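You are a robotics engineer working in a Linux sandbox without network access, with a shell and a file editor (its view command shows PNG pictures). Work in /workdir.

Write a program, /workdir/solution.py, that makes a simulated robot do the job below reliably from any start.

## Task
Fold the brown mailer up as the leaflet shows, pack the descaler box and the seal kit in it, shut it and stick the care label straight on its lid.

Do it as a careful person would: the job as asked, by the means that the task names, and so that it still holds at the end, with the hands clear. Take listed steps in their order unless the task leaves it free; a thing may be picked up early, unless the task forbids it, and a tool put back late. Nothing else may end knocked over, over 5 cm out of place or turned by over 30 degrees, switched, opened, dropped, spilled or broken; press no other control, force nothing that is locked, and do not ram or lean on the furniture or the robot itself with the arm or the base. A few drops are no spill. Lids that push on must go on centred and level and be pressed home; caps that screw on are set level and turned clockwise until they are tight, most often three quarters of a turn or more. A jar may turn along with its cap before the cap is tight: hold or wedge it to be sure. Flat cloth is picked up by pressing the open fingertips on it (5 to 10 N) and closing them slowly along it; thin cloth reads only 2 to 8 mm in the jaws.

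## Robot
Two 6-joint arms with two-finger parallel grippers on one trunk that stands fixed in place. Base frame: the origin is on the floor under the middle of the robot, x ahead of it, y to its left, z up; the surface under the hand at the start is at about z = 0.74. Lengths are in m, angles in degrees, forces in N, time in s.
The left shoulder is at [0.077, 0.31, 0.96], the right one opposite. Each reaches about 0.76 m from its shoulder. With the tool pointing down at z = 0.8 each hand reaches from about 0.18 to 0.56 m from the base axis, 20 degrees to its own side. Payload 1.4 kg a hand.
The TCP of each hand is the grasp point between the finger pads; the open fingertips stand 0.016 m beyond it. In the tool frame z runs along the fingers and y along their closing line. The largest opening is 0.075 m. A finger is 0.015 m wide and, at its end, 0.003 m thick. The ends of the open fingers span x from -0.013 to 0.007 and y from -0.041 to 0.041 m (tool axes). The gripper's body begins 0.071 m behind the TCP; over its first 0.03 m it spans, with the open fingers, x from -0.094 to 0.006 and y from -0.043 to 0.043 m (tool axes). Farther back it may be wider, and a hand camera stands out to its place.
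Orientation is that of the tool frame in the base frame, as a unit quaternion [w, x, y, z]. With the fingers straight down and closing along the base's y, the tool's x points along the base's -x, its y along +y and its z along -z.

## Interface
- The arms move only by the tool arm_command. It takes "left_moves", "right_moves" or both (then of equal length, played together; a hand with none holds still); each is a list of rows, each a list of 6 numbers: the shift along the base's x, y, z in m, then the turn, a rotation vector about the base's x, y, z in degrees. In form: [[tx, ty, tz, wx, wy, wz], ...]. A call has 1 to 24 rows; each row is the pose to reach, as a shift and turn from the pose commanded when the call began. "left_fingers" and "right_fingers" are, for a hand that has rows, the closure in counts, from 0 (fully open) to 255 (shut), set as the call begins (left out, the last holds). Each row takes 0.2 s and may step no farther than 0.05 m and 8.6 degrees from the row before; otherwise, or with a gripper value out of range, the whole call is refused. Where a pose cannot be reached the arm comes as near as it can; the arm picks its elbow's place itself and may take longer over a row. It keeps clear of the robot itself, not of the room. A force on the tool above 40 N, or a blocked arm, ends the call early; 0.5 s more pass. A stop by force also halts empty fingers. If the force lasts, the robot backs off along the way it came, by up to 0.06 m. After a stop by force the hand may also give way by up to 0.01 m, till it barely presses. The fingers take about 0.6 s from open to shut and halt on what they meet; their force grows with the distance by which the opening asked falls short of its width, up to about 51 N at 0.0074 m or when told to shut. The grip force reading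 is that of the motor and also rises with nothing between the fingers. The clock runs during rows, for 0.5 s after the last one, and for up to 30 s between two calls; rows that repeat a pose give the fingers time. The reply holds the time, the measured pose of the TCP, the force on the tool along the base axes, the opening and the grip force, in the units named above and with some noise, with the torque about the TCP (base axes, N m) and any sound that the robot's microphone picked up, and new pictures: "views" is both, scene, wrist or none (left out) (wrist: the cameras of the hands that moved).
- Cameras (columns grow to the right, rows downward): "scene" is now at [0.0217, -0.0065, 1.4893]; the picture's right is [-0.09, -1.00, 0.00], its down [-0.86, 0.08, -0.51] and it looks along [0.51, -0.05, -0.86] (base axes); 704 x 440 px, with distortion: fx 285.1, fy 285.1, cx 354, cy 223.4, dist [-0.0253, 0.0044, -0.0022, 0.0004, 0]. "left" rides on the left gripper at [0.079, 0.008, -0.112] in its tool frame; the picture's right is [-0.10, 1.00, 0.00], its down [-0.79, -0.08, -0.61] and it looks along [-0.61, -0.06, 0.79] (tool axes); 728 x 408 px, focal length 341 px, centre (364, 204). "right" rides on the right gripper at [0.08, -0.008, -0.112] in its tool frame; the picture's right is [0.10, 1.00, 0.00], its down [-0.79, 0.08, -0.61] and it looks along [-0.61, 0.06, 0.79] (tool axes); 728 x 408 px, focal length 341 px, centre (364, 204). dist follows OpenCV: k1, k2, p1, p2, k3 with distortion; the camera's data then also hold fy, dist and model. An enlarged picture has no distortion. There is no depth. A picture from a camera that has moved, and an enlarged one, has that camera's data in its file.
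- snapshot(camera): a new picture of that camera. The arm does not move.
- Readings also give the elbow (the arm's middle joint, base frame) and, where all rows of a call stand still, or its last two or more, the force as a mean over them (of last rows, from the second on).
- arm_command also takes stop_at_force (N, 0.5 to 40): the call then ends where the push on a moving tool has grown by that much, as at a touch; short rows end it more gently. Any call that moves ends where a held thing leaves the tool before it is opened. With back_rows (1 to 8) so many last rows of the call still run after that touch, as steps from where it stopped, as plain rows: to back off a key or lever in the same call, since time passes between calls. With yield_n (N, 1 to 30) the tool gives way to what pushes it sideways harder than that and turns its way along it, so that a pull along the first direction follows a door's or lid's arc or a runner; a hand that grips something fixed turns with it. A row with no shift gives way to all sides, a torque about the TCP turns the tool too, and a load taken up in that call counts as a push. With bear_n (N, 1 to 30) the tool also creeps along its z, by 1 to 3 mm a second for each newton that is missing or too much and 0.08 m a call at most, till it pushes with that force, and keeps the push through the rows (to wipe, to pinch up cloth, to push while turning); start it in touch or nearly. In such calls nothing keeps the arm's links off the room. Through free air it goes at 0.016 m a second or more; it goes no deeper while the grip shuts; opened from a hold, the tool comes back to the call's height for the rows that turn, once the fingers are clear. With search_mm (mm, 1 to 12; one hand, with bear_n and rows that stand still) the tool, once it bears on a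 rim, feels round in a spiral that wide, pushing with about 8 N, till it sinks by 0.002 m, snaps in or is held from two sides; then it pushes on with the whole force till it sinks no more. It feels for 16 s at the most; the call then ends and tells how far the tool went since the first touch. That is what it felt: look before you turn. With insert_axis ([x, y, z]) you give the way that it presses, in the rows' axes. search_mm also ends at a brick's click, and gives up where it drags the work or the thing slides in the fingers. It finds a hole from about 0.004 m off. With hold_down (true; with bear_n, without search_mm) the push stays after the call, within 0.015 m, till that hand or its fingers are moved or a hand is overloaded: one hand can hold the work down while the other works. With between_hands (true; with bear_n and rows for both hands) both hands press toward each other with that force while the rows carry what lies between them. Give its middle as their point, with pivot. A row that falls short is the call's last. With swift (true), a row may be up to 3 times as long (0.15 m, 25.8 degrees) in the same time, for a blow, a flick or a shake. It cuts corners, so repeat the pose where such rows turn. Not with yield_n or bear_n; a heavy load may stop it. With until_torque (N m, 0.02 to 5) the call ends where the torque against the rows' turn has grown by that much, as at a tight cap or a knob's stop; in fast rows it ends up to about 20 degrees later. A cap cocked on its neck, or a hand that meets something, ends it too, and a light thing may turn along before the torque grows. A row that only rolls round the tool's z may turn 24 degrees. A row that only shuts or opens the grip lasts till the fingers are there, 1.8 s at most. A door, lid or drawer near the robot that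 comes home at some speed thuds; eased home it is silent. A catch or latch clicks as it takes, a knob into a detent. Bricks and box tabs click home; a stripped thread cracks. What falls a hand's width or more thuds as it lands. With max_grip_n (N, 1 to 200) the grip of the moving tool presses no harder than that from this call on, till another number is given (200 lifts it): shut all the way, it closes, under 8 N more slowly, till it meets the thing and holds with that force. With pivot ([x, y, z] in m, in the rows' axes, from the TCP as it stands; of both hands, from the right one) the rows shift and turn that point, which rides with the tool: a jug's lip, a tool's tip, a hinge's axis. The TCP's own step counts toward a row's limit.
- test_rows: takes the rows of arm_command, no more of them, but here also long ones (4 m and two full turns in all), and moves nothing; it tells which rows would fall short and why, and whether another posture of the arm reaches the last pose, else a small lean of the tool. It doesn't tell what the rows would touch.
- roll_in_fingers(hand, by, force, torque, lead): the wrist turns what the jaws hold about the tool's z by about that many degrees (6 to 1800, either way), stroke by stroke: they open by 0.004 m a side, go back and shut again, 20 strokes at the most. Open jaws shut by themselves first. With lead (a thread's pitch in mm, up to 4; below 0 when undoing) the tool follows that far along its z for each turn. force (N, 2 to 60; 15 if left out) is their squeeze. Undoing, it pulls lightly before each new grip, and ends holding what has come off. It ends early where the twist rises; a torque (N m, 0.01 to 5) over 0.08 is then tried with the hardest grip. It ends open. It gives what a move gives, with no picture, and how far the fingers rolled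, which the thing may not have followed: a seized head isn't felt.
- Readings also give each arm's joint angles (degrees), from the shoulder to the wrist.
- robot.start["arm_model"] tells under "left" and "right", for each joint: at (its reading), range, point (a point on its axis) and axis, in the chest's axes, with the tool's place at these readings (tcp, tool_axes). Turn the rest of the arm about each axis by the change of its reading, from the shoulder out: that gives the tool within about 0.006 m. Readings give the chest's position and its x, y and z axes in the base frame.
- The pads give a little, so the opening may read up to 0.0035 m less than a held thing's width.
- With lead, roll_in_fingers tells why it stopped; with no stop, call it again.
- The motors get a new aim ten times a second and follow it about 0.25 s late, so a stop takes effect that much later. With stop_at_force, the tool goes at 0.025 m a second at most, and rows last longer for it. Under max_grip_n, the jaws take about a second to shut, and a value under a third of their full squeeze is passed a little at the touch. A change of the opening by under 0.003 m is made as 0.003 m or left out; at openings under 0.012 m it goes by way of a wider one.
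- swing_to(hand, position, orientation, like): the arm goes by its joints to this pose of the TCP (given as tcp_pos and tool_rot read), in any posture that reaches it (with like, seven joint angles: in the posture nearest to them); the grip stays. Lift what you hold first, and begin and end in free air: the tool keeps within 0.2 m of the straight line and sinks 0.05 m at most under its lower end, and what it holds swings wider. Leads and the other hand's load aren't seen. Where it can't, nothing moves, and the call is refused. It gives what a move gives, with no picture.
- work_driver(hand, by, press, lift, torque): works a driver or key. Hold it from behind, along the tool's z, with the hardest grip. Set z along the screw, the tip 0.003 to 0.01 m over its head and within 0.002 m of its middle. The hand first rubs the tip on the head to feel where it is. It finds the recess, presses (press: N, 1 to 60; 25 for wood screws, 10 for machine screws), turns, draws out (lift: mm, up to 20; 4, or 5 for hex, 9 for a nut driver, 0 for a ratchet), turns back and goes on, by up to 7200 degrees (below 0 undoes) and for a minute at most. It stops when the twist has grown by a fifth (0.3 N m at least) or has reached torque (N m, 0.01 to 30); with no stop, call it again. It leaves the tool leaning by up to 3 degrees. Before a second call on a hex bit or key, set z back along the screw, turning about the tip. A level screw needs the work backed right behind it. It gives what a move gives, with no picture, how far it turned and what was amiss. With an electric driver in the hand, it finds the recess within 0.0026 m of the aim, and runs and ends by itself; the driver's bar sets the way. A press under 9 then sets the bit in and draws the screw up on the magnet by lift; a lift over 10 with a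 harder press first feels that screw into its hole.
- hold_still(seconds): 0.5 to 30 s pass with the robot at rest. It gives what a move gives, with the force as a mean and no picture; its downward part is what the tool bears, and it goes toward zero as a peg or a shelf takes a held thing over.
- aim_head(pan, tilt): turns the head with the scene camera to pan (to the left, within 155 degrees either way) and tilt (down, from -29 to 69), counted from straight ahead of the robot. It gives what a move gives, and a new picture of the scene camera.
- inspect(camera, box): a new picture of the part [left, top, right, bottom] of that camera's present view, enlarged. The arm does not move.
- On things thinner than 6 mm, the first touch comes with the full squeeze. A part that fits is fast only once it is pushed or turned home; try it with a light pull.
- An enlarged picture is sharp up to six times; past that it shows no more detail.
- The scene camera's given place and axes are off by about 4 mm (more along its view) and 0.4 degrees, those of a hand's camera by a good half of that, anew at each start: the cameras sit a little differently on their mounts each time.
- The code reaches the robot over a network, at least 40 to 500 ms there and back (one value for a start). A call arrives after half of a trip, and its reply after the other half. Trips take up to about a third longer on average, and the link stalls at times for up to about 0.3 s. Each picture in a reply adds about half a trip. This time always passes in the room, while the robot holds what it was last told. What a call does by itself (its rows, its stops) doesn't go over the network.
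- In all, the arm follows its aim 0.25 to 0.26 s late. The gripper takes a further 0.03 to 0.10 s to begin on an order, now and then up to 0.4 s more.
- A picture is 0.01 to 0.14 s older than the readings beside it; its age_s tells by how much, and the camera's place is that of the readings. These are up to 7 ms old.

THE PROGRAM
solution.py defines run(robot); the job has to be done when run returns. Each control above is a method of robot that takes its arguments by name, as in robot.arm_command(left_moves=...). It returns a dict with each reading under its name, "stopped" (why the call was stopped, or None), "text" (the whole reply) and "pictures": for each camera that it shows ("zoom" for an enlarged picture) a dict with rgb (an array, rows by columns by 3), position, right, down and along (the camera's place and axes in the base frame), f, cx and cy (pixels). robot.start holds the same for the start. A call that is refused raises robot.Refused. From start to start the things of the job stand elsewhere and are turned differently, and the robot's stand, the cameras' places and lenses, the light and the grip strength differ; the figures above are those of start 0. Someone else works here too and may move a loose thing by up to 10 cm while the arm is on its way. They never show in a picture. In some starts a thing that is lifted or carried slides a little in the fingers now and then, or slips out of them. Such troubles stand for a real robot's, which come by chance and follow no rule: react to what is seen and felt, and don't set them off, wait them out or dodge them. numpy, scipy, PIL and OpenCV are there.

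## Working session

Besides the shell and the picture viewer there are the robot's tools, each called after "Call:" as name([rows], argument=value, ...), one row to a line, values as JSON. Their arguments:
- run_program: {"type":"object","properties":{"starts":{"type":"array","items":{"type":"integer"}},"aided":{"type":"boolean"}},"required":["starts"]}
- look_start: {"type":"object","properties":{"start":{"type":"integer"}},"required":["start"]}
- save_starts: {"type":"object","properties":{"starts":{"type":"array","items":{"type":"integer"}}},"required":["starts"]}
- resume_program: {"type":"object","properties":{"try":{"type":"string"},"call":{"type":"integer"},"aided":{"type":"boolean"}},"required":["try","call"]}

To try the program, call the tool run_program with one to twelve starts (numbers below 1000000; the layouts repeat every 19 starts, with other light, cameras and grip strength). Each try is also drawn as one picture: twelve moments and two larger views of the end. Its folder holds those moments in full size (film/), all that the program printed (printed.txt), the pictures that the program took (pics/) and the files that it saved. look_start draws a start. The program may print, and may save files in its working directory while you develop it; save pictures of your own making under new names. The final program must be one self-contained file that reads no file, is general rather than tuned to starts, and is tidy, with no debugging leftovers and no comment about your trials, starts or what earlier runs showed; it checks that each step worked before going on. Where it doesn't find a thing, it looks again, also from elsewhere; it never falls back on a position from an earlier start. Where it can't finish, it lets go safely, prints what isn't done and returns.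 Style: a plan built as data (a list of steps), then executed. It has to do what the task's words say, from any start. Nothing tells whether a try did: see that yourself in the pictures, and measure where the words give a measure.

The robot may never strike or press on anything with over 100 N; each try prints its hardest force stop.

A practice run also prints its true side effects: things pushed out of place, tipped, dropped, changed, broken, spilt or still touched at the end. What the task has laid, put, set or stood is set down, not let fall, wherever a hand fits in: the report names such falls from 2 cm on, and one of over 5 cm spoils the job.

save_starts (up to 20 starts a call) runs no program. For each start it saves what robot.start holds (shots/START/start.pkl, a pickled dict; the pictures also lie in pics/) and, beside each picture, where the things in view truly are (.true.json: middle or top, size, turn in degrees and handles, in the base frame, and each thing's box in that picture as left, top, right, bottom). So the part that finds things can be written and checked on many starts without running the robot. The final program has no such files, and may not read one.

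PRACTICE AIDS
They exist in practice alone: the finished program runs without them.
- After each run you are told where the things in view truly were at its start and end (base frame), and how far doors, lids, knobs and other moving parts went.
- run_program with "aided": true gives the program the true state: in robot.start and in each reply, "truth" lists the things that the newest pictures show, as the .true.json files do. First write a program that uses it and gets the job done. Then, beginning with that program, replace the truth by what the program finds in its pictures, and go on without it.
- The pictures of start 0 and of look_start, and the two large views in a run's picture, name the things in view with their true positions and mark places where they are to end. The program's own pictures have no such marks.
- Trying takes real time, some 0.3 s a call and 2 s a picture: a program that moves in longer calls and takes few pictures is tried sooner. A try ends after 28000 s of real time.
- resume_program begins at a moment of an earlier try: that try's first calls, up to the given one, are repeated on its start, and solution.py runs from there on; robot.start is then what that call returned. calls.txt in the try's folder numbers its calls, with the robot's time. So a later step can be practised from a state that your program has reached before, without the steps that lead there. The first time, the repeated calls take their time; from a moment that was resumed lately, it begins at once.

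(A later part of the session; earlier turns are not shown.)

Call:
run_program(starts=[304,306,315,322,307,308,305,309,318,313], aided=true)

```text
start 304: the program ran to its end; ended at 1400 s after 582 calls; force stops 0; side effects: none; picture: runs/116_start304/film.png
truly, at the start (base frame, m): brown mailer middle [0.326, -0.061, 0.741], turned -56.0 degrees; descaler box middle [0.409, 0.203, 0.757], turned -75.0 degrees; brown mailer inside top [0.329, -0.058, 0.742], turned -56.0 degrees; seal kit middle [0.489, 0.228, 0.757], turned -70.0 degrees; care label middle [0.295, -0.404, 0.815], turned -91.0 degrees; brown mailer left back ear middle [0.331, 0.062, 0.741], turned to 0.0 degrees (shut 90.0, open 0.0); brown mailer left lid wing middle [0.397, 0.101, 0.741], turned to 0.0 degrees (shut 90.0, open 0.0); brown mailer left wall top middle [0.247, 0.056, 0.741], turned to -0.0 degrees (shut 90.0, open 0.0); brown mailer left outer wall middle [0.264, 0.03, 0.741], turned to -0.0 degrees (shut 90.0, open 0.0); brown mailer left inner wall middle [0.229, 0.082, 0.741], turned to -0.0 degrees (shut 90.0, open 0.0); brown mailer back wall middle [0.388, -0.019, 0.741], turned to -0.0 degrees (shut 90.0, open 0.0); brown mailer lid middle [0.449, 0.023, 0.741], turned to -0.0 degrees (shut 90.0, open 0.0); brown mailer right front ear middle [0.32, -0.183, 0.741], turned to -0.0 degrees (shut 90.0, open 0.0); brown mailer front wall middle [0.264, -0.102, 0.741], turned to 0.0 degrees (shut 90.0, open 0.0); care set board middle [0.449, 0.216, 0.744], turned -73.0 degrees; brown mailer left front ear middle [0.21, -0.02, 0.741], turned to -0.0 degrees (shut 90.0, open 0.0)
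truly, at the end (base frame, m): brown mailer middle [0.382, -0.048, 0.741], turned -80.0 degrees; seal kit middle [0.374, -0.023, 0.751], turned 10.0 degrees; care label middle [0.389, -0.065, 0.798], turned -81.0 degrees; label feeder middle [0.355, -0.405, 0.777], turned -91.0 degrees; trim ring middle [0.481, 0.44, 0.758], turned -90.0 degrees; trim ring middle [0.481, 0.37, 0.758], turned -90.0 degrees; panel dial middle [0.529, 0.44, 0.756], turned -90.0 degrees; panel dial rack middle [0.521, 0.405, 0.749], turned -90.0 degrees; panel dial middle [0.529, 0.37, 0.756], turned -90.0 degrees; care set board middle [0.441, 0.245, 0.744], turned -73.0 degrees; display bezel middle [0.569, 0.405, 0.753], turned -90.0 degrees; brown mailer right wall top middle [0.395, -0.125, 0.799], turned to 88.1 degrees (shut 90.0, open 0.0); brown mailer right front ear middle [0.369, -0.129, 0.768], turned to 89.8 degrees (shut 90.0, open 0.0); brown mailer right outer wall middle [0.396, -0.127, 0.77], turned to 89.5 degrees (shut 90.0, open 0.0); brown mailer right inner wall middle [0.395, -0.122, 0.771], turned to 91.1 degrees (shut 90.0, open 0.0); brown mailer right lid wing middle [0.394, -0.116, 0.776], turned to 96.9 degrees (shut 90.0, open 0.0)
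truly, parts that move: brown mailer left back ear turns from 90 (shut) to 0 (open) degrees: 0 at the start, -15.2 to 166.5 on the way, 90 at the end; brown mailer left lid wing turns from 90 (shut) to 0 (open) degrees: 0 at the start, -4.4 to 171.8 on the way, 97.3 at the end; brown mailer left wall top turns from 90 (shut) to 0 (open) degrees: -0 at the start, -1.3 to 98.5 on the way, 96 at the end; brown mailer left outer wall turns from 90 (shut) to 0 (open) degrees: -0 at the start, -0.6 to 90.6 on the way, 89.6 at the end; brown mailer left inner wall turns from 90 (shut) to 0 (open) degrees: -0 at the start, -0.1 to 111.2 on the way, 83.3 at the end; brown mailer back wall turns from 90 (shut) to 0 (open) degrees: -0 at the start, -0 to 148.2 on the way, 91.1 at the end; brown mailer lid turns from 90 (shut) to 0 (open) degrees: -0 at the start, -9.6 to 91.5 on the way, 91.5 at the end; brown mailer right front ear turns from 90 (shut) to 0 (open) degrees: -0 at the start, -38.2 to 172 on the way, 89.8 at the end
9.  0.] near 79 in clear the board out of the way
  #50 care set board [-8. 29.  0.] near 65 in clear the board out of the way
  #303 brown mailer [9. 7. 0.] near 134 in make room for folding the walls
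  #539 brown mailer [12.  0.  0.] near 96 in stick the label on the lid
  #539 descaler box [16.  1.  0.] near 67 in stick the label on the lid
  #539 seal kit [9. 0. 0.] near 68 in stick the label on the lid

============================================================================================================================================================================================================================================================================================================================================================================================================================================================================================================================================================================================================================================================================================================================================================================================================================================================================================================================================================================================================================================================================================================================================================================================================================================================================================================================================================================================================================================================================================================================================================================================================================================================================================================================================================================================================================================================================================================================================================================
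 DONE calls 582 real 1137 sim 1399.6 clicks 2 retries [] box [382. -48. -80.] seal [-26.  -4.  11.] y90 t0 desc [31. -3. 11.] y90 t0 care [18.  4. 58.] y-1 t3 llw=97 lwt=96 liw=83 rlw=97

start 306: the program ran to its end; ended at 1317 s after 536 calls; force stops 0; side effects: cs label is still touched; picture: runs/116_start306/film.png
truly, at the start (base frame, m): brown mailer middle [0.33, -0.107, 0.741], turned -94.0 degrees; descaler box middle [0.275, 0.246, 0.757], turned -111.0 degrees; brown mailer inside top [0.334, -0.107, 0.742], turned -94.0 degrees; seal kit middle [0.355, 0.22, 0.757], turned -106.0 degrees; care label middle [0.321, -0.427, 0.815], turned -99.0 degrees; brown mailer right outer wall middle [0.323, -0.217, 0.741], turned to -0.0 degrees (shut 90.0, open 0.0); brown mailer left inner wall middle [0.342, 0.065, 0.741], turned to -0.0 degrees (shut 90.0, open 0.0); brown mailer right wall top middle [0.32, -0.248, 0.741], turned to -0.0 degrees (shut 90.0, open 0.0); brown mailer right back ear middle [0.396, -0.21, 0.741], turned to 0.0 degrees (shut 90.0, open 0.0); brown mailer left wall top middle [0.34, 0.034, 0.741], turned to -0.0 degrees (shut 90.0, open 0.0); brown mailer right inner wall middle [0.318, -0.278, 0.741], turned to -0.0 degrees (shut 90.0, open 0.0); brown mailer right front ear middle [0.25, -0.2, 0.741], turned to -0.0 degrees (shut 90.0, open 0.0); brown mailer left outer wall middle [0.338, 0.003, 0.741], turned to -0.0 degrees (shut 90.0, open 0.0); brown mailer left front ear middle [0.264, -0.004, 0.741], turned to -0.0 degrees (shut 90.0, open 0.0); brown mailer back wall middle [0.405, -0.112, 0.741], turned to -0.0 degrees (shut 90.0, open 0.0); brown mailer front wall middle [0.256, -0.102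, 0.741], turned to 0.0 degrees (shut 90.0, open 0.0)
truly, at the end (base frame, m): seal kit middle [0.381, 0.006, 0.751], turned -178.0 degrees; care label middle [0.308, -0.462, 0.924], turned -21.0 degrees; label feeder middle [0.329, -0.327, 0.777], turned -169.0 degrees; trim ring middle [0.481, 0.44, 0.758], turned -90.0 degrees; trim ring middle [0.481, 0.37, 0.758], turned -90.0 degrees; care set board middle [0.315, 0.233, 0.744], turned -108.0 degrees; panel dial middle [0.529, 0.44, 0.756], turned -90.0 degrees; panel dial rack middle [0.521, 0.405, 0.749], turned -90.0 degrees; panel dial middle [0.529, 0.37, 0.756], turned -90.0 degrees; display bezel middle [0.569, 0.405, 0.753], turned -90.0 degrees; brown mailer right wall top middle [0.382, -0.099, 0.799], turned to 88.3 degrees (shut 90.0, open 0.0); fascia middle [0.641, 0.5, 0.76], turned -90.0 degrees; brown mailer right outer wall middle [0.382, -0.101, 0.77], turned to 89.6 degrees (shut 90.0, open 0.0); brown mailer right inner wall middle [0.382, -0.096, 0.771], turned to 90.9 degrees (shut 90.0, open 0.0); brown mailer right lid wing middle [0.382, -0.09, 0.776], turned to 98.1 degrees (shut 90.0, open 0.0); brown button middle [0.493, 0.79, 0.759], turned -90.0 degrees
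truly, parts that move: brown mailer right outer wall turns from 90 (shut) to 0 (open) degrees: -0 at the start, -0.2 to 90.4 on the way, 89.6 at the end; brown mailer left inner wall turns from 90 (shut) to 0 (open) degrees: -0 at the start, -0 to 111.7 on the way, 84.6 at the end; brown mailer right wall top turns from 90 (shut) to 0 (open) degrees: -0 at the start, -0 to 103.5 on the way, 88.3 at the end; brown mailer right back ear turns from 90 (shut) to 0 (open) degrees: 0 at the start, -15.7 to 168.5 on the way, 90 at the end; brown mailer left wall top turns from 90 (shut) to 0 (open) degrees: -0 at the start, -0 to 102 on the way, 94.7 at the end; brown mailer right inner wall turns from 90 (shut) to 0 (open) degrees: -0 at the start, -0 to 110.2 on the way, 90.9 at the end; brown mailer right front ear turns from 90 (shut) to 0 (open) degrees: -0 at the start, -37.8 to 168.8 on the way, 90 at the end; brown mailer left outer wall turns from 90 (shut) to 0 (open) degrees: -0 at the start, -0.3 to 90.7 on the way, 89.6 at the end
3.] near 42 in stick the label on the lid
  #490 care label [ -95. -256.   70.] near 41 in stick the label on the lid
  #514 care label [ 93. 256. -76.] near 42 in stick the label on the lid
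  #516 care label [ -92. -255.   74.] near 42 in stick the label on the lid

============================================================================================================================================================================================================================================================================================================================================================================================================================================================================================================================================================================================================================================================================================================================================================================================================================================================================================================================================================================================================================================================================================================================================================================================================================================================================================================================================================================================================================================================================================================================================================================================================================================================================================================================================================================================================================================================================================================================================================================
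 TROUBLE in [33] stick the label on the lid: the care label is not to be seen calls 536 real 1150 sim 1317.1 clicks 2 retries ['475 stick the label on the lid', '510 stick the label on the lid'] box [380. -20. -88.] seal [-26.   2.  11.] y-90 t0 desc [58. 29. 11.] y-76 t0 care [439. -87. 184.] y67 t90 llw=98 lwt=95 liw=85 rlw=98

start 315: the program ran to its end; ended at 1663 s after 658 calls; force stops 0; side effects: none; picture: runs/116_start315/film.png
truly, at the start (base frame, m): brown mailer middle [0.279, 0.106, 0.741], turned -106.0 degrees; descaler box middle [0.337, 0.342, 0.758], turned -89.0 degrees; brown mailer inside top [0.283, 0.105, 0.742], turned -106.0 degrees; seal kit middle [0.421, 0.347, 0.758], turned -84.0 degrees; care label middle [0.308, -0.315, 0.815], turned -71.0 degrees; brown mailer right wall top middle [0.241, -0.03, 0.741], turned to -0.0 degrees (shut 90.0, open 0.0); brown mailer right outer wall middle [0.249, 0.001, 0.741], turned to -0.0 degrees (shut 90.0, open 0.0); brown mailer right inner wall middle [0.232, -0.059, 0.741], turned to -0.0 degrees (shut 90.0, open 0.0); brown mailer right back ear middle [0.323, -0.008, 0.741], turned to -0.0 degrees (shut 90.0, open 0.0); brown mailer left inner wall middle [0.326, 0.272, 0.741], turned to -0.0 degrees (shut 90.0, open 0.0); brown mailer left wall top middle [0.318, 0.242, 0.741], turned to -0.1 degrees (shut 90.0, open 0.0); brown mailer left front ear middle [0.236, 0.221, 0.741], turned to -0.0 degrees (shut 90.0, open 0.0); brown mailer left outer wall middle [0.309, 0.212, 0.741], turned to 0.0 degrees (shut 90.0, open 0.0); brown mailer right front ear middle [0.182, 0.032, 0.741], turned to 0.0 degrees (shut 90.0, open 0.0); care set board middle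 [0.379, 0.344, 0.745], turned -87.0 degrees; brown mailer right lid wing middle [0.397, -0.025, 0.741], turned to -0.0 degrees (shut 90.0, open 0.0)
truly, at the end (base frame, m): brown mailer middle [0.419, 0.054, 0.741], turned -72.0 degrees; seal kit middle [0.414, 0.081, 0.751], turned -163.0 degrees; care label middle [0.426, 0.036, 0.798], turned -73.0 degrees; care set board middle [0.378, 0.37, 0.744], turned -87.0 degrees; label feeder middle [0.365, -0.296, 0.777], turned -71.0 degrees; trim ring middle [0.481, 0.52, 0.758], turned -90.0 degrees; trim ring middle [0.481, 0.59, 0.758], turned -90.0 degrees; panel dial middle [0.529, 0.52, 0.756], turned -90.0 degrees; panel dial rack middle [0.521, 0.555, 0.749], turned -90.0 degrees; panel dial middle [0.529, 0.59, 0.756], turned -90.0 degrees; display bezel middle [0.569, 0.555, 0.753], turned -90.0 degrees; brown mailer left wall top middle [0.395, 0.129, 0.799], turned to 95.3 degrees (shut 90.0, open 0.0); brown mailer left outer wall middle [0.394, 0.131, 0.77], turned to 89.6 degrees (shut 90.0, open 0.0); brown mailer left front ear middle [0.369, 0.121, 0.768], turned to 89.8 degrees (shut 90.0, open 0.0); brown mailer left inner wall middle [0.396, 0.126, 0.77], turned to 84.0 degrees (shut 90.0, open 0.0); brown mailer left lid wing middle [0.398, 0.121, 0.776], turned to 98.1 degrees (shut 90.0, open 0.0)
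truly, parts that move: brown mailer right wall top turns from 90 (shut) to 0 (open) degrees: -0 at the start, -0.4 to 102.9 on the way, 94.7 at the end; brown mailer right outer wall turns from 90 (shut) to 0 (open) degrees: -0 at the start, -0.3 to 90.5 on the way, 89.6 at the end; brown mailer right inner wall turns from 90 (shut) to 0 (open) degrees: -0 at the start, -0.3 to 109.3 on the way, 84.6 at the end; brown mailer right back ear turns from 90 (shut) to 0 (open) degrees: -0 at the start, -25.3 to 166.6 on the way, 90 at the end; brown mailer left inner wall turns from 90 (shut) to 0 (open) degrees: -0 at the start, -0.1 to 107.8 on the way, 84 at the end; brown mailer left wall top turns from 90 (shut) to 0 (open) degrees: -0.1 at the start, -0.1 to 97.9 on the way, 95.3 at the end; brown mailer left front ear turns from 90 (shut) to 0 (open) degrees: -0 at the start, -24.2 to 168.4 on the way, 89.8 at the end; brown mailer left outer wall turns from 90 (shut) to 0 (open) degrees: 0 at the start, -0.3 to 90.5 on the way, 89.6 at the end
26 in pry up the left side flap
  #387 brown mailer [42. 19.  0.] near 131 in make room for folding the walls
  #615 brown mailer [ 37. -13.   0.] near 94 in stick the label on the lid
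  #615 descaler box [ 48. -10.   0.] near 64 in stick the label on the lid
  #615 seal kit [ 28. -13.   0.] near 67 in stick the label on the lid

============================================================================================================================================================================================================================================================================================================================================================================================================================================================================================================================================================================================================================================================================================================================================================================================================================================================================================================================================================================================================================================================================================================================================================================================================================================================================================================================================================================================================================================================================================================================================================================================================================================================================================================================================================================================================================================================================================================================================================================
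 DONE calls 658 real 1285 sim 1663.2 clicks 2 retries ['170 pry up the left side flap', '225 pry up the left side flap'] box [419.  54. -72.] seal [-27.   4.  11.] y-91 t0 desc [31.  4. 11.] y-92 t0 care [19.  1. 58.] y-1 t3 llw=98 lwt=95 liw=84 rlw=96 rwt=95 riw=85

start 322: the program ran to its end; ended at 1217 s after 484 calls; force stops 0; side effects: none; picture: runs/116_start322/film.png
truly, at the start (base frame, m): brown mailer middle [0.341, -0.009, 0.741], turned -100.0 degrees; descaler box middle [0.336, 0.233, 0.759], turned 49.0 degrees; brown mailer inside top [0.345, -0.009, 0.742], turned -100.0 degrees; seal kit middle [0.27, 0.285, 0.758], turned 54.0 degrees; care label middle [0.313, -0.463, 0.815], turned -55.0 degrees; brown mailer left inner wall middle [0.372, 0.16, 0.741], turned to -0.0 degrees (shut 90.0, open 0.0); brown mailer left wall top middle [0.366, 0.13, 0.741], turned to -0.1 degrees (shut 90.0, open 0.0); brown mailer left outer wall middle [0.361, 0.1, 0.741], turned to -0.0 degrees (shut 90.0, open 0.0); care set board middle [0.303, 0.259, 0.745], turned 52.0 degrees; brown mailer left front ear middle [0.287, 0.101, 0.741], turned to 0.0 degrees (shut 90.0, open 0.0); brown mailer left back ear middle [0.431, 0.075, 0.741], turned to -0.0 degrees (shut 90.0, open 0.0); brown mailer right outer wall middle [0.321, -0.117, 0.741], turned to -0.0 degrees (shut 90.0, open 0.0); brown mailer right wall top middle [0.316, -0.148, 0.741], turned to 0.0 degrees (shut 90.0, open 0.0); brown mailer right inner wall middle [0.31, -0.178, 0.741], turned to 0.0 degrees (shut 90.0, open 0.0); brown mailer right front ear middle [0.251, -0.092, 0.741], turned to -0.0 degrees (shut 90.0, open 0.0); brown mailer right back ear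 middle [0.395, -0.118, 0.741], turned to -0.0 degrees (shut 90.0, open 0.0)
truly, at the end (base frame, m): brown mailer middle [0.41, -0.046, 0.741], turned -80.0 degrees; seal kit middle [0.409, -0.018, 0.751], turned 10.0 degrees; care label middle [0.418, -0.064, 0.798], turned -78.0 degrees; label feeder middle [0.343, -0.448, 0.777], turned -53.0 degrees; care set board middle [0.279, 0.277, 0.744], turned 52.0 degrees; trim ring middle [0.481, 0.44, 0.758], turned -90.0 degrees; trim ring middle [0.481, 0.37, 0.758], turned -90.0 degrees; panel dial middle [0.529, 0.44, 0.756], turned -90.0 degrees; panel dial rack middle [0.521, 0.405, 0.749], turned -90.0 degrees; panel dial middle [0.529, 0.37, 0.756], turned -90.0 degrees; display bezel middle [0.569, 0.405, 0.753], turned -90.0 degrees; brown mailer right front ear middle [0.398, -0.128, 0.768], turned to 89.9 degrees (shut 90.0, open 0.0); brown mailer right wall top middle [0.424, -0.124, 0.799], turned to 92.6 degrees (shut 90.0, open 0.0); fascia middle [0.641, 0.5, 0.76], turned -90.0 degrees; brown mailer right outer wall middle [0.424, -0.126, 0.77], turned to 89.6 degrees (shut 90.0, open 0.0); brown mailer right inner wall middle [0.423, -0.121, 0.771], turned to 86.7 degrees (shut 90.0, open 0.0)
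truly, parts that move: brown mailer left inner wall turns from 90 (shut) to 0 (open) degrees: -0 at the start, -0 to 107.2 on the way, 84.4 at the end; brown mailer left wall top turns from 90 (shut) to 0 (open) degrees: -0.1 at the start, -0.1 to 98.6 on the way, 94.8 at the end; brown mailer left outer wall turns from 90 (shut) to 0 (open) degrees: -0 at the start, -0.4 to 90.6 on the way, 89.6 at the end; brown mailer left front ear turns from 90 (shut) to 0 (open) degrees: 0 at the start, -29.9 to 172 on the way, 89.9 at the end; brown mailer left back ear turns from 90 (shut) to 0 (open) degrees: -0 at the start, -14.7 to 165.2 on the way, 90 at the end; brown mailer right outer wall turns from 90 (shut) to 0 (open) degrees: -0 at the start, -0.1 to 90.5 on the way, 89.6 at the end; brown mailer right wall top turns from 90 (shut) to 0 (open) degrees: 0 at the start, 0 to 103.2 on the way, 92.6 at the end; brown mailer right inner wall turns from 90 (shut) to 0 (open) degrees: 0 at the start, 0 to 104.6 on the way, 86.7 at the end
oard [-24.  18.  -1.] near 96 in clear the board out of the way
  #440 brown mailer [21.  1.  0.] near 94 in stick the label on the lid
  #440 descaler box [28.  1.  0.] near 65 in stick the label on the lid
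  #440 seal kit [16.  1.  0.] near 66 in stick the label on the lid
  #454 label feeder [-15. -15.  11.] near 95 in stick the label on the lid
  #469 label feeder [ -4.  -5. -11.] near 127 in stick the label on the lid

============================================================================================================================================================================================================================================================================================================================================================================================================================================================================================================================================================================================================================================================================================================================================================================================================================================================================================================================================================================================================================================================================================================================================================================================================================================================================================================================================================================================================================================================================================================================================================================================================================================================================================================================================================================================================================================================================================================================================================================
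 DONE calls 484 real 985 sim 1217.0 clicks 2 retries [] box [410. -46. -80.] seal [-28.   4.  11.] y90 t0 desc [31.  3. 11.] y92 t0 care [19.  5. 58.] y2 t3 lwt=95 liw=84

start 307: the program ran to its end; ended at 1197 s after 456 calls; force stops 0; side effects: none; picture: runs/116_start307/film.png
truly, at the start (base frame, m): brown mailer middle [0.454, -0.038, 0.741], turned -109.0 degrees; descaler box middle [0.484, 0.392, 0.757], turned -164.0 degrees; brown mailer inside top [0.458, -0.039, 0.742], turned -109.0 degrees; seal kit middle [0.51, 0.312, 0.757], turned -159.0 degrees; care label middle [0.539, -0.341, 0.815], turned -83.0 degrees; brown mailer left front ear middle [0.417, 0.079, 0.741], turned to -0.0 degrees (shut 90.0, open 0.0); brown mailer left inner wall middle [0.51, 0.125, 0.741], turned to -0.0 degrees (shut 90.0, open 0.0); brown mailer left wall top middle [0.5, 0.096, 0.741], turned to -0.0 degrees (shut 90.0, open 0.0); brown mailer left outer wall middle [0.49, 0.066, 0.741], turned to -0.0 degrees (shut 90.0, open 0.0); brown mailer front wall middle [0.383, -0.013, 0.741], turned to 0.0 degrees (shut 90.0, open 0.0); care set board middle [0.497, 0.352, 0.744], turned -162.0 degrees; brown mailer left back ear middle [0.555, 0.031, 0.741], turned to 0.0 degrees (shut 90.0, open 0.0); brown mailer right inner wall middle [0.398, -0.2, 0.741], turned to -0.0 degrees (shut 90.0, open 0.0); brown mailer right front ear middle [0.353, -0.106, 0.741], turned to -0.0 degrees (shut 90.0, open 0.0); brown mailer back wall middle [0.525, -0.062, 0.741], turned to -0.0 degrees (shut 90.0, open 0.0); brown mailer right wall top middle [0.408, -0.171, 0.741], turned to -0.0 degrees (shut 90.0, open 0.0)
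truly, at the end (base frame, m): brown mailer middle [0.444, -0.003, 0.741], turned -75.0 degrees; seal kit middle [0.441, 0.024, 0.751], turned -164.0 degrees; care label middle [0.453, -0.024, 0.798], turned -76.0 degrees; care set board middle [0.497, 0.352, 0.744], turned -162.0 degrees; label feeder middle [0.598, -0.334, 0.777], turned -83.0 degrees; trim ring middle [0.631, 0.47, 0.758], turned -90.0 degrees; trim ring middle [0.631, 0.54, 0.758], turned -90.0 degrees; panel dial rack middle [0.671, 0.505, 0.749], turned -90.0 degrees; panel dial middle [0.679, 0.47, 0.756], turned -90.0 degrees; brown mailer left wall top middle [0.423, 0.073, 0.799], turned to 90.2 degrees (shut 90.0, open 0.0)
truly, parts that move: brown mailer left front ear turns from 90 (shut) to 0 (open) degrees: -0 at the start, -27.5 to 167.6 on the way, 89.8 at the end; brown mailer left inner wall turns from 90 (shut) to 0 (open) degrees: -0 at the start, -0 to 111.4 on the way, 89.1 at the end; brown mailer left wall top turns from 90 (shut) to 0 (open) degrees: -0 at the start, -0 to 92.6 on the way, 90.2 at the end; brown mailer left outer wall turns from 90 (shut) to 0 (open) degrees: -0 at the start, -0.2 to 90.5 on the way, 89.6 at the end; brown mailer front wall turns from 90 (shut) to 0 (open) degrees: 0 at the start, 0 to 153.3 on the way, 89.3 at the end; brown mailer left back ear turns from 90 (shut) to 0 (open) degrees: 0 at the start, -27.5 to 167.7 on the way, 90 at the end; brown mailer right inner wall turns from 90 (shut) to 0 (open) degrees: -0 at the start, -0.5 to 110.5 on the way, 88.4 at the end; brown mailer right front ear turns from 90 (shut) to 0 (open) degrees: -0 at the start, -27.5 to 172 on the way, 89.9 at the end
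2.1 0. ] -1.4 60 0.67
  #453 [444.4  -6.4 -74.4] e[ 0.4 -3.4  0.6] s0.96 llw=92/98
  label [2.3 2.1 0. ] -1.3 60 0.68

[35] take the hands awayMOVED
  #340 descaler box [-1. -8.  0.] near 53 in pack the seal kit
  #412 brown mailer [47.  3.  0.] near 95 in stick the label on the lid
  #412 descaler box [62.  5.  0.] near 60 in stick the label on the lid
  #412 seal kit [35.  4.  0.] near 69 in stick the label on the lid

============================================================================================================================================================================================================================================================================================================================================================================================================================================================================================================================================================================================================================================================================================================================================================================================================================================================================================================================================================================================================================================================================================================================================================================================================================================================================================================================================================================================================================================================================================================================================================================================================================================================================================================================================================================================================================================================================================================================================================================
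 DONE calls 456 real 959 sim 1197.1 clicks 2 retries [] box [444.  -3. -75.] seal [-27.   4.  11.] y-89 t0 desc [35.  3. 11.] y-87 t0 care [23.  3. 58.] y-1 t3 llw=98 rlw=98

start 308: the program ran to its end; ended at 1181 s after 466 calls; force stops 0; side effects: none; picture: runs/116_start308/film.png
truly, at the start (base frame, m): brown mailer middle [0.384, -0.026, 0.741], turned -110.0 degrees; descaler box middle [0.403, 0.204, 0.759], turned -22.0 degrees; brown mailer inside top [0.387, -0.027, 0.742], turned -110.0 degrees; seal kit middle [0.431, 0.283, 0.758], turned -17.0 degrees; care label middle [0.494, -0.383, 0.815], turned -126.0 degrees; brown mailer left front ear middle [0.348, 0.091, 0.741], turned to 0.0 degrees (shut 90.0, open 0.0); brown mailer left outer wall middle [0.421, 0.078, 0.741], turned to 0.0 degrees (shut 90.0, open 0.0); brown mailer left wall top middle [0.431, 0.107, 0.741], turned to -0.1 degrees (shut 90.0, open 0.0); brown mailer right wall top middle [0.336, -0.159, 0.741], turned to 0.0 degrees (shut 90.0, open 0.0); brown mailer right inner wall middle [0.326, -0.188, 0.741], turned to 0.0 degrees (shut 90.0, open 0.0); brown mailer right outer wall middle [0.346, -0.129, 0.741], turned to -0.0 degrees (shut 90.0, open 0.0); brown mailer right front ear middle [0.282, -0.094, 0.741], turned to -0.0 degrees (shut 90.0, open 0.0); brown mailer front wall middle [0.313, -0.001, 0.741], turned to 0.1 degrees (shut 90.0, open 0.0); brown mailer left inner wall middle [0.441, 0.136, 0.741], turned to -0.0 degrees (shut 90.0, open 0.0); care set board middle [0.417, 0.243, 0.745], turned -20.0 degrees; brown mailer right back ear middle [0.419, -0.143, 0.741], turned to -0.0 degrees (shut 90.0, open 0.0)
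truly, at the end (base frame, m): brown mailer middle [0.394, -0.056, 0.741], turned -77.0 degrees; seal kit middle [0.393, -0.028, 0.751], turned 13.0 degrees; care label middle [0.401, -0.078, 0.798], turned -77.0 degrees; label feeder middle [0.542, -0.419, 0.777], turned -126.0 degrees; care set board middle [0.428, 0.27, 0.744], turned -20.0 degrees; trim ring middle [0.581, 0.44, 0.758], turned -90.0 degrees; trim ring middle [0.581, 0.37, 0.758], turned -90.0 degrees; brown mailer right front ear middle [0.386, -0.138, 0.768], turned to 89.9 degrees (shut 90.0, open 0.0); brown mailer right wall top middle [0.412, -0.132, 0.799], turned to 90.9 degrees (shut 90.0, open 0.0); brown mailer right outer wall middle [0.412, -0.135, 0.77], turned to 89.6 degrees (shut 90.0, open 0.0); brown mailer right inner wall middle [0.411, -0.13, 0.771], turned to 88.4 degrees (shut 90.0, open 0.0); panel dial middle [0.629, 0.44, 0.756], turned -90.0 degrees; panel dial rack middle [0.621, 0.405, 0.749], turned -90.0 degrees; brown mailer right lid wing middle [0.41, -0.123, 0.776], turned to 98.0 degrees (shut 90.0, open 0.0); panel dial middle [0.629, 0.37, 0.756], turned -90.0 degrees; brown mailer front wall middle [0.349, -0.066, 0.77], turned to 89.3 degrees (shut 90.0, open 0.0)
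truly, parts that move: brown mailer left front ear turns from 90 (shut) to 0 (open) degrees: 0 at the start, -32.1 to 170 on the way, 89.9 at the end; brown mailer left outer wall turns from 90 (shut) to 0 (open) degrees: 0 at the start, -0.3 to 90.5 on the way, 89.6 at the end; brown mailer left wall top turns from 90 (shut) to 0 (open) degrees: -0.1 at the start, -0.1 to 95.6 on the way, 94.8 at the end; brown mailer right wall top turns from 90 (shut) to 0 (open) degrees: 0 at the start, 0 to 103.1 on the way, 90.9 at the end; brown mailer right inner wall turns from 90 (shut) to 0 (open) degrees: 0 at the start, 0 to 107.9 on the way, 88.4 at the end; brown mailer right outer wall turns from 90 (shut) to 0 (open) degrees: -0 at the start, -0.1 to 90.5 on the way, 89.6 at the end; brown mailer right front ear turns from 90 (shut) to 0 (open) degrees: -0 at the start, -32.1 to 172 on the way, 89.9 at the end; brown mailer front wall turns from 90 (shut) to 0 (open) degrees: 0.1 at the start, 0 to 154.5 on the way, 89.3 at the end
 27. -2.] near 47 in clear the board out of the way
  #49 seal kit [11. 26. -1.] near 130 in clear the board out of the way
  #49 care set board [11. 27. -1.] near 89 in clear the board out of the way
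  #422 brown mailer [32.  5.  0.] near 97 in stick the label on the lid
  #422 descaler box [42.  7.  0.] near 65 in stick the label on the lid
  #422 seal kit [24.  7.  0.] near 73 in stick the label on the lid

============================================================================================================================================================================================================================================================================================================================================================================================================================================================================================================================================================================================================================================================================================================================================================================================================================================================================================================================================================================================================================================================================================================================================================================================================================================================================================================================================================================================================================================================================================================================================================================================================================================================================================================================================================================================================================================================================================================================================================================
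 DONE calls 466 real 953 sim 1180.6 clicks 2 retries [] box [394. -56. -77.] seal [-28.   5.  11.] y90 t0 desc [31.  2. 11.] y89 t0 care [23.  2. 58.] y0 t3 lwt=95 liw=84 rlw=98 llw=98

start 305: the program ran to its end; ended at 1326 s after 507 calls; force stops 0; side effects: none; picture: runs/116_start305/film.png
truly, at the start (base frame, m): brown mailer middle [0.408, -0.038, 0.741], turned -104.0 degrees; descaler box middle [0.562, 0.267, 0.757], turned 16.0 degrees; brown mailer inside top [0.412, -0.039, 0.742], turned -104.0 degrees; seal kit middle [0.535, 0.347, 0.757], turned 21.0 degrees; care label middle [0.431, -0.333, 0.815], turned -98.0 degrees; brown mailer right front ear middle [0.314, -0.116, 0.741], turned to -0.0 degrees (shut 90.0, open 0.0); brown mailer right outer wall middle [0.382, -0.145, 0.741], turned to -0.0 degrees (shut 90.0, open 0.0); brown mailer right wall top middle [0.375, -0.176, 0.741], turned to -0.0 degrees (shut 90.0, open 0.0); brown mailer front wall middle [0.336, -0.021, 0.741], turned to 0.0 degrees (shut 90.0, open 0.0); brown mailer right inner wall middle [0.368, -0.205, 0.741], turned to -0.0 degrees (shut 90.0, open 0.0); brown mailer right back ear middle [0.456, -0.151, 0.741], turned to 0.0 degrees (shut 90.0, open 0.0); brown mailer back wall middle [0.481, -0.056, 0.741], turned to -0.0 degrees (shut 90.0, open 0.0); brown mailer left front ear middle [0.36, 0.074, 0.741], turned to -0.0 degrees (shut 90.0, open 0.0); brown mailer left outer wall middle [0.434, 0.069, 0.741], turned to -0.0 degrees (shut 90.0, open 0.0); brown mailer right lid wing middle [0.531, -0.165, 0.741], turned to 0.0 degrees (shut 90.0, open 0.0); brown mailer lid middle [0.553, -0.073, 0.741], turned to -0.0 degrees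 (shut 90.0, open 0.0)
truly, at the end (base frame, m): brown mailer middle [0.357, 0.024, 0.741], turned -94.0 degrees; seal kit middle [0.361, 0.051, 0.751], turned -4.0 degrees; care label middle [0.358, 0.005, 0.798], turned -100.0 degrees; brown mailer left wall top middle [0.363, 0.103, 0.799], turned to 93.1 degrees (shut 90.0, open 0.0); brown mailer right wall top middle [0.352, -0.055, 0.799], turned to 95.5 degrees (shut 90.0, open 0.0); brown mailer left outer wall middle [0.363, 0.105, 0.77], turned to 89.6 degrees (shut 90.0, open 0.0); brown mailer left front ear middle [0.336, 0.104, 0.768], turned to 89.9 degrees (shut 90.0, open 0.0); brown mailer right outer wall middle [0.352, -0.057, 0.77], turned to 89.6 degrees (shut 90.0, open 0.0); brown mailer left inner wall middle [0.362, 0.1, 0.77], turned to 86.2 degrees (shut 90.0, open 0.0); brown mailer right front ear middle [0.326, -0.052, 0.768], turned to 89.9 degrees (shut 90.0, open 0.0); brown mailer left lid wing middle [0.363, 0.093, 0.776], turned to 98.0 degrees (shut 90.0, open 0.0); brown mailer right inner wall middle [0.352, -0.052, 0.77], turned to 83.8 degrees (shut 90.0, open 0.0); brown mailer right lid wing middle [0.353, -0.045, 0.776], turned to 98.1 degrees (shut 90.0, open 0.0); brown mailer lid middle [0.357, 0.024, 0.797], turned to 91.5 degrees (shut 90.0, open 0.0); brown mailer front wall middle [0.311, 0.027, 0.77], turned to 89.3 degrees (shut 90.0, open 0.0); brown mailer tuck flap middle [0.313, 0.027, 0.769], turned to 88.0 degrees (shut 90.0, open 0.0)
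truly, parts that move: brown mailer right front ear turns from 90 (shut) to 0 (open) degrees: -0 at the start, -27.5 to 171.4 on the way, 89.9 at the end; brown mailer right outer wall turns from 90 (shut) to 0 (open) degrees: -0 at the start, -0.2 to 90.5 on the way, 89.6 at the end; brown mailer right wall top turns from 90 (shut) to 0 (open) degrees: -0 at the start, -0 to 102.7 on the way, 95.5 at the end; brown mailer front wall turns from 90 (shut) to 0 (open) degrees: 0 at the start, 0 to 153.3 on the way, 89.3 at the end; brown mailer right inner wall turns from 90 (shut) to 0 (open) degrees: -0 at the start, -0 to 104 on the way, 83.8 at the end; brown mailer right back ear turns from 90 (shut) to 0 (open) degrees: 0 at the start, -27.5 to 167.6 on the way, 90 at the end; brown mailer back wall turns from 90 (shut) to 0 (open) degrees: -0 at the start, -0 to 152.9 on the way, 91.1 at the end; brown mailer left front ear turns from 90 (shut) to 0 (open) degrees: -0 at the start, -27.5 to 172 on the way, 89.9 at the end
 label on the lid
  #472 brown mailer [-43.  29.   0.] near 96 in press the label on
  #472 descaler box [-50.  28.   0.] near 68 in press the label on
  #472 seal kit [-36.  29.   0.] near 69 in press the label on
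  #472 care label [-48.  28.   0.] near 75 in press the label on

============================================================================================================================================================================================================================================================================================================================================================================================================================================================================================================================================================================================================================================================================================================================================================================================================================================================================================================================================================================================================================================================================================================================================================================================================================================================================================================================================================================================================================================================================================================================================================================================================================================================================================================================================================================================================================================================================================================================================================================
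 TROUBLE in [34] press the label on: the label does not lie straight on the lid calls 507 real 1020 sim 1324.4 clicks 2 retries ['460 press the label on', '488 press the label on'] box [357.  24. -94.] seal [-27.   2.  11.] y90 t0 desc [29.  2. 11.] y90 t0 care [19.  2. 58.] y-6 t3 rwt=96 riw=84 rlw=98 liw=86 llw=98

start 309: the program ran to its end; ended at 1119 s after 466 calls; force stops 0; side effects: none; picture: runs/116_start309/film.png
truly, at the start (base frame, m): brown mailer middle [0.375, 0.059, 0.741], turned -96.0 degrees; descaler box middle [0.374, 0.29, 0.759], turned -8.0 degrees; brown mailer inside top [0.379, 0.058, 0.742], turned -96.0 degrees; seal kit middle [0.382, 0.373, 0.758], turned -3.0 degrees; care label middle [0.474, -0.271, 0.815], turned -115.0 degrees; brown mailer left inner wall middle [0.395, 0.23, 0.741], turned to -0.1 degrees (shut 90.0, open 0.0); brown mailer left wall top middle [0.391, 0.199, 0.741], turned to -0.1 degrees (shut 90.0, open 0.0); brown mailer left front ear middle [0.314, 0.165, 0.741], turned to -0.0 degrees (shut 90.0, open 0.0); brown mailer left outer wall middle [0.388, 0.168, 0.741], turned to 0.1 degrees (shut 90.0, open 0.0); care set board middle [0.378, 0.331, 0.745], turned -6.0 degrees; brown mailer left back ear middle [0.459, 0.148, 0.741], turned to 0.0 degrees (shut 90.0, open 0.0); brown mailer front wall middle [0.301, 0.067, 0.741], turned to 0.0 degrees (shut 90.0, open 0.0); brown mailer left lid wing middle [0.534, 0.135, 0.741], turned to 0.0 degrees (shut 90.0, open 0.0); brown mailer back wall middle [0.45, 0.05, 0.741], turned to -0.0 degrees (shut 90.0, open 0.0); label feeder middle [0.528, -0.296, 0.777], turned -115.0 degrees; brown mailer lid middle [0.523,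 0.042, 0.741], turned to 0.0 degrees (shut 90.0, open 0.0)
truly, at the end (base frame, m): brown mailer middle [0.403, 0.018, 0.741], turned -72.0 degrees; seal kit middle [0.397, 0.046, 0.751], turned 18.0 degrees; care label middle [0.413, -0.003, 0.798], turned -72.0 degrees; care set board middle [0.38, 0.359, 0.744], turned -6.0 degrees; trim ring middle [0.531, 0.47, 0.758], turned -90.0 degrees; trim ring middle [0.531, 0.54, 0.758], turned -90.0 degrees; label feeder middle [0.528, -0.296, 0.777], turned -115.0 degrees; panel dial middle [0.579, 0.47, 0.756], turned -90.0 degrees; panel dial rack middle [0.571, 0.505, 0.749], turned -90.0 degrees; panel dial middle [0.579, 0.54, 0.756], turned -90.0 degrees; display bezel middle [0.619, 0.505, 0.753], turned -90.0 degrees; brown mailer left wall top middle [0.379, 0.093, 0.799], turned to 92.2 degrees (shut 90.0, open 0.0); brown mailer left outer wall middle [0.378, 0.095, 0.77], turned to 89.6 degrees (shut 90.0, open 0.0); brown mailer left inner wall middle [0.38, 0.091, 0.771], turned to 87.1 degrees (shut 90.0, open 0.0); brown mailer left front ear middle [0.354, 0.085, 0.768], turned to 89.9 degrees (shut 90.0, open 0.0); brown mailer left lid wing middle [0.382, 0.085, 0.776], turned to 97.9 degrees (shut 90.0, open 0.0)
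truly, parts that move: brown mailer left inner wall turns from 90 (shut) to 0 (open) degrees: -0.1 at the start, -0.1 to 107 on the way, 87.1 at the end; brown mailer left wall top turns from 90 (shut) to 0 (open) degrees: -0.1 at the start, -0.1 to 94.8 on the way, 92.2 at the end; brown mailer left front ear turns from 90 (shut) to 0 (open) degrees: -0 at the start, -25.2 to 171.1 on the way, 89.9 at the end; brown mailer left outer wall turns from 90 (shut) to 0 (open) degrees: 0.1 at the start, -0.6 to 90.5 on the way, 89.6 at the end; brown mailer left back ear turns from 90 (shut) to 0 (open) degrees: 0 at the start, -23.7 to 165 on the way, 90 at the end; brown mailer front wall turns from 90 (shut) to 0 (open) degrees: 0 at the start, 0 to 151.8 on the way, 89.3 at the end; brown mailer left lid wing turns from 90 (shut) to 0 (open) degrees: 0 at the start, -4.2 to 172 on the way, 97.9 at the end; brown mailer back wall turns from 90 (shut) to 0 (open) degrees: -0 at the start, -0 to 150.9 on the way, 91.1 at the end
 [ 2. 28. -2.] near 51 in clear the board out of the way
  #48 seal kit [ 3. 27. -1.] near 134 in clear the board out of the way
  #48 care set board [ 2. 28. -1.] near 94 in clear the board out of the way
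  #422 brown mailer [ 33. -13.   0.] near 96 in stick the label on the lid
  #422 descaler box [ 44. -11.   0.] near 66 in stick the label on the lid
  #422 seal kit [ 24. -14.   0.] near 68 in stick the label on the lid

============================================================================================================================================================================================================================================================================================================================================================================================================================================================================================================================================================================================================================================================================================================================================================================================================================================================================================================================================================================================================================================================================================================================================================================================================================================================================================================================================================================================================================================================================================================================================================================================================================================================================================================================================================================================================================================================================================================================================================================
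 DONE calls 466 real 916 sim 1118.8 clicks 2 retries [] box [403.  18. -72.] seal [-28.   3.  11.] y90 t0 desc [35.  4. 11.] y93 t0 care [23.  3. 58.] y0 t3 llw=98 rlw=98

start 318: the program ran to its end; ended at 1370 s after 535 calls; force stops 0; side effects: none; picture: runs/116_start318/film.png
truly, at the start (base frame, m): brown mailer middle [0.319, -0.082, 0.741], turned -91.0 degrees; descaler box middle [0.352, 0.183, 0.757], turned -109.0 degrees; brown mailer inside top [0.323, -0.082, 0.742], turned -91.0 degrees; seal kit middle [0.433, 0.159, 0.757], turned -104.0 degrees; care label middle [0.389, -0.513, 0.815], turned -55.0 degrees; brown mailer left inner wall middle [0.323, 0.09, 0.741], turned to -0.0 degrees (shut 90.0, open 0.0); brown mailer left wall top middle [0.322, 0.06, 0.741], turned to -0.0 degrees (shut 90.0, open 0.0); brown mailer right inner wall middle [0.316, -0.253, 0.741], turned to -0.0 degrees (shut 90.0, open 0.0); brown mailer left outer wall middle [0.321, 0.028, 0.741], turned to -0.0 degrees (shut 90.0, open 0.0); brown mailer right wall top middle [0.316, -0.223, 0.741], turned to -0.0 degrees (shut 90.0, open 0.0); care set board middle [0.392, 0.171, 0.744], turned -107.0 degrees; brown mailer right outer wall middle [0.317, -0.192, 0.741], turned to -0.0 degrees (shut 90.0, open 0.0); brown mailer right back ear middle [0.39, -0.181, 0.741], turned to 0.0 degrees (shut 90.0, open 0.0); brown mailer left front ear middle [0.248, 0.018, 0.741], turned to -0.0 degrees (shut 90.0, open 0.0); brown mailer left back ear middle [0.394, 0.015, 0.741], turned to 0.0 degrees (shut 90.0, open 0.0); brown mailer right lid wing middle [0.467, -0.178, 0.741], turned to 0.0 degrees (shut 90.0, open 0.0)
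truly, at the end (base frame, m): brown mailer middle [0.399, -0.065, 0.741], turned -89.0 degrees; brown mailer inside top [0.403, -0.065, 0.742], turned -89.0 degrees; seal kit middle [0.397, -0.038, 0.751], turned 1.0 degrees; care label middle [0.408, -0.087, 0.799], turned -89.0 degrees; label feeder middle [0.438, -0.478, 0.777], turned -55.0 degrees; trim ring middle [0.481, 0.39, 0.758], turned -90.0 degrees; trim ring middle [0.481, 0.32, 0.758], turned -90.0 degrees; panel dial middle [0.529, 0.39, 0.756], turned -90.0 degrees; panel dial rack middle [0.521, 0.355, 0.749], turned -90.0 degrees; panel dial middle [0.529, 0.32, 0.756], turned -90.0 degrees; display bezel middle [0.569, 0.355, 0.753], turned -90.0 degrees; care set board middle [0.392, 0.171, 0.744], turned -107.0 degrees; brown mailer right wall top middle [0.4, -0.144, 0.799], turned to 92.4 degrees (shut 90.0, open 0.0); brown mailer right front ear middle [0.374, -0.144, 0.768], turned to 89.9 degrees (shut 90.0, open 0.0); brown mailer right outer wall middle [0.4, -0.146, 0.77], turned to 89.6 degrees (shut 90.0, open 0.0); brown mailer right inner wall middle [0.4, -0.141, 0.771], turned to 86.9 degrees (shut 90.0, open 0.0)
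truly, parts that move: brown mailer left inner wall turns from 90 (shut) to 0 (open) degrees: -0 at the start, -0.1 to 109.1 on the way, 84.4 at the end; brown mailer left wall top turns from 90 (shut) to 0 (open) degrees: -0 at the start, -0.1 to 102.1 on the way, 94.9 at the end; brown mailer right inner wall turns from 90 (shut) to 0 (open) degrees: -0 at the start, -0 to 107.3 on the way, 86.9 at the end; brown mailer left outer wall turns from 90 (shut) to 0 (open) degrees: -0 at the start, -0.1 to 90.5 on the way, 89.6 at the end; brown mailer right wall top turns from 90 (shut) to 0 (open) degrees: -0 at the start, -0 to 102.8 on the way, 92.4 at the end; brown mailer right outer wall turns from 90 (shut) to 0 (open) degrees: -0 at the start, -0.1 to 90.5 on the way, 89.6 at the end; brown mailer right back ear turns from 90 (shut) to 0 (open) degrees: 0 at the start, -28.8 to 167 on the way, 90 at the end; brown mailer left front ear turns from 90 (shut) to 0 (open) degrees: -0 at the start, -48 to 170 on the way, 89.9 at the end
kit [28.  4.  0.] near 69 in stick the label on the lid
  #484 care label [-7. -4. 54.] near 44 in stick the label on the lid
  #517 brown mailer [-23.  68.   0.] near 97 in press the label on
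  #517 descaler box [-32.  66.   0.] near 67 in press the label on
  #517 seal kit [-15.  70.   0.] near 69 in press the label on
  #517 care label [-29.  64.   0.] near 71 in press the label on

============================================================================================================================================================================================================================================================================================================================================================================================================================================================================================================================================================================================================================================================================================================================================================================================================================================================================================================================================================================================================================================================================================================================================================================================================================================================================================================================================================================================================================================================================================================================================================================================================================================================================================================================================================================================================================================================================================================================================================================
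 DONE calls 535 real 1074 sim 1370.2 clicks 2 retries ['504 press the label on'] box [399. -65. -89.] seal [-27.  -2.  11.] y90 t0 desc [31.  0. 11.] y90 t0 care [22.  9. 59.] y0 t3 llw=98 lwt=95 liw=84 rlw=98

start 313: the program ran to its end; ended at 1190 s after 496 calls; force stops 0; side effects: none; picture: runs/116_start313/film.png
truly, at the start (base frame, m): brown mailer middle [0.472, -0.019, 0.741], turned 130.0 degrees; descaler box middle [0.483, 0.251, 0.757], turned 53.0 degrees; brown mailer inside top [0.469, -0.022, 0.742], turned 130.0 degrees; seal kit middle [0.414, 0.298, 0.757], turned 58.0 degrees; care label middle [0.521, -0.323, 0.815], turned -98.0 degrees; brown mailer right inner wall middle [0.361, 0.112, 0.741], turned to -0.0 degrees (shut 90.0, open 0.0); brown mailer right wall top middle [0.381, 0.089, 0.741], turned to -0.0 degrees (shut 90.0, open 0.0); brown mailer right outer wall middle [0.401, 0.065, 0.741], turned to -0.0 degrees (shut 90.0, open 0.0); brown mailer right back ear middle [0.353, 0.009, 0.741], turned to 0.0 degrees (shut 90.0, open 0.0); brown mailer right front ear middle [0.465, 0.103, 0.741], turned to -0.0 degrees (shut 90.0, open 0.0); brown mailer right lid wing middle [0.298, -0.044, 0.741], turned to 0.0 degrees (shut 90.0, open 0.0); care set board middle [0.449, 0.274, 0.744], turned 56.0 degrees; brown mailer back wall middle [0.415, -0.068, 0.741], turned to -0.0 degrees (shut 90.0, open 0.0); brown mailer front wall middle [0.529, 0.029, 0.741], turned to 0.0 degrees (shut 90.0, open 0.0); brown mailer lid middle [0.358, -0.115, 0.741], turned to -0.0 degrees (shut 90.0, open 0.0); brown mailer tuck flap middle [0.304, -0.161, 0.741], turned to -0.0 degrees (shut 90.0, open 0.0)
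truly, at the end (base frame, m): brown mailer middle [0.406, -0.032, 0.741], turned -79.0 degrees; seal kit middle [0.404, -0.003, 0.751], turned 9.0 degrees; care label middle [0.411, -0.049, 0.798], turned -80.0 degrees; care set board middle [0.449, 0.274, 0.744], turned 56.0 degrees; trim ring middle [0.581, 0.49, 0.758], turned -90.0 degrees; trim ring middle [0.581, 0.42, 0.758], turned -90.0 degrees; label feeder middle [0.58, -0.331, 0.777], turned -98.0 degrees; panel dial rack middle [0.621, 0.455, 0.749], turned -90.0 degrees; panel dial middle [0.629, 0.49, 0.756], turned -90.0 degrees; panel dial middle [0.629, 0.42, 0.756], turned -90.0 degrees; brown mailer right front ear middle [0.394, -0.114, 0.768], turned to 89.9 degrees (shut 90.0, open 0.0); brown mailer right wall top middle [0.42, -0.11, 0.799], turned to 91.0 degrees (shut 90.0, open 0.0); brown mailer right outer wall middle [0.42, -0.112, 0.77], turned to 89.6 degrees (shut 90.0, open 0.0); brown mailer right inner wall middle [0.419, -0.107, 0.771], turned to 88.2 degrees (shut 90.0, open 0.0); brown mailer right lid wing middle [0.419, -0.101, 0.776], turned to 97.7 degrees (shut 90.0, open 0.0); display bezel middle [0.669, 0.455, 0.753], turned -90.0 degrees
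truly, parts that move: brown mailer right inner wall turns from 90 (shut) to 0 (open) degrees: -0 at the start, -0 to 110.1 on the way, 88.2 at the end; brown mailer right wall top turns from 90 (shut) to 0 (open) degrees: -0 at the start, -0 to 103.1 on the way, 91 at the end; brown mailer right outer wall turns from 90 (shut) to 0 (open) degrees: -0 at the start, -0.1 to 90.5 on the way, 89.6 at the end; brown mailer right back ear turns from 90 (shut) to 0 (open) degrees: 0 at the start, -15 to 167.2 on the way, 90 at the end; brown mailer right front ear turns from 90 (shut) to 0 (open) degrees: -0 at the start, -29.8 to 169.9 on the way, 89.9 at the end; brown mailer right lid wing turns from 90 (shut) to 0 (open) degrees: 0 at the start, -37.4 to 172 on the way, 97.7 at the end; brown mailer back wall turns from 90 (shut) to 0 (open) degrees: -0 at the start, -0.1 to 148.1 on the way, 91.1 at the end; brown mailer front wall turns from 90 (shut) to 0 (open) degrees: 0 at the start, 0 to 154 on the way, 89.3 at the end
label [-1.5  1.5  0. ] -0.9 60 0.68

[35] take the hands awayMOVED
  #380 descaler box [ 1. -8.  0.] near 57 in pack the seal kit
  #452 brown mailer [ 9. -7.  0.] near 94 in stick the label on the lid
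  #452 descaler box [12. -6.  0.] near 69 in stick the label on the lid
  #452 seal kit [ 5. -7.  0.] near 65 in stick the label on the lid
  #467 care label [-6.  1. 61.] near 41 in stick the label on the lid

============================================================================================================================================================================================================================================================================================================================================================================================================================================================================================================================================================================================================================================================================================================================================================================================================================================================================================================================================================================================================================================================================================================================================================================================================================================================================================================================================================================================================================================================================================================================================================================================================================================================================================================================================================================================================================================================================================================================================================================
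 DONE calls 496 real 978 sim 1189.9 clicks 2 retries [] box [406. -32. -79.] seal [-29.   4.  11.] y88 t0 desc [32.  2. 11.] y89 t0 care [18.  2. 58.] y-1 t3 rlw=98 llw=98 lwt=95 liw=84
```

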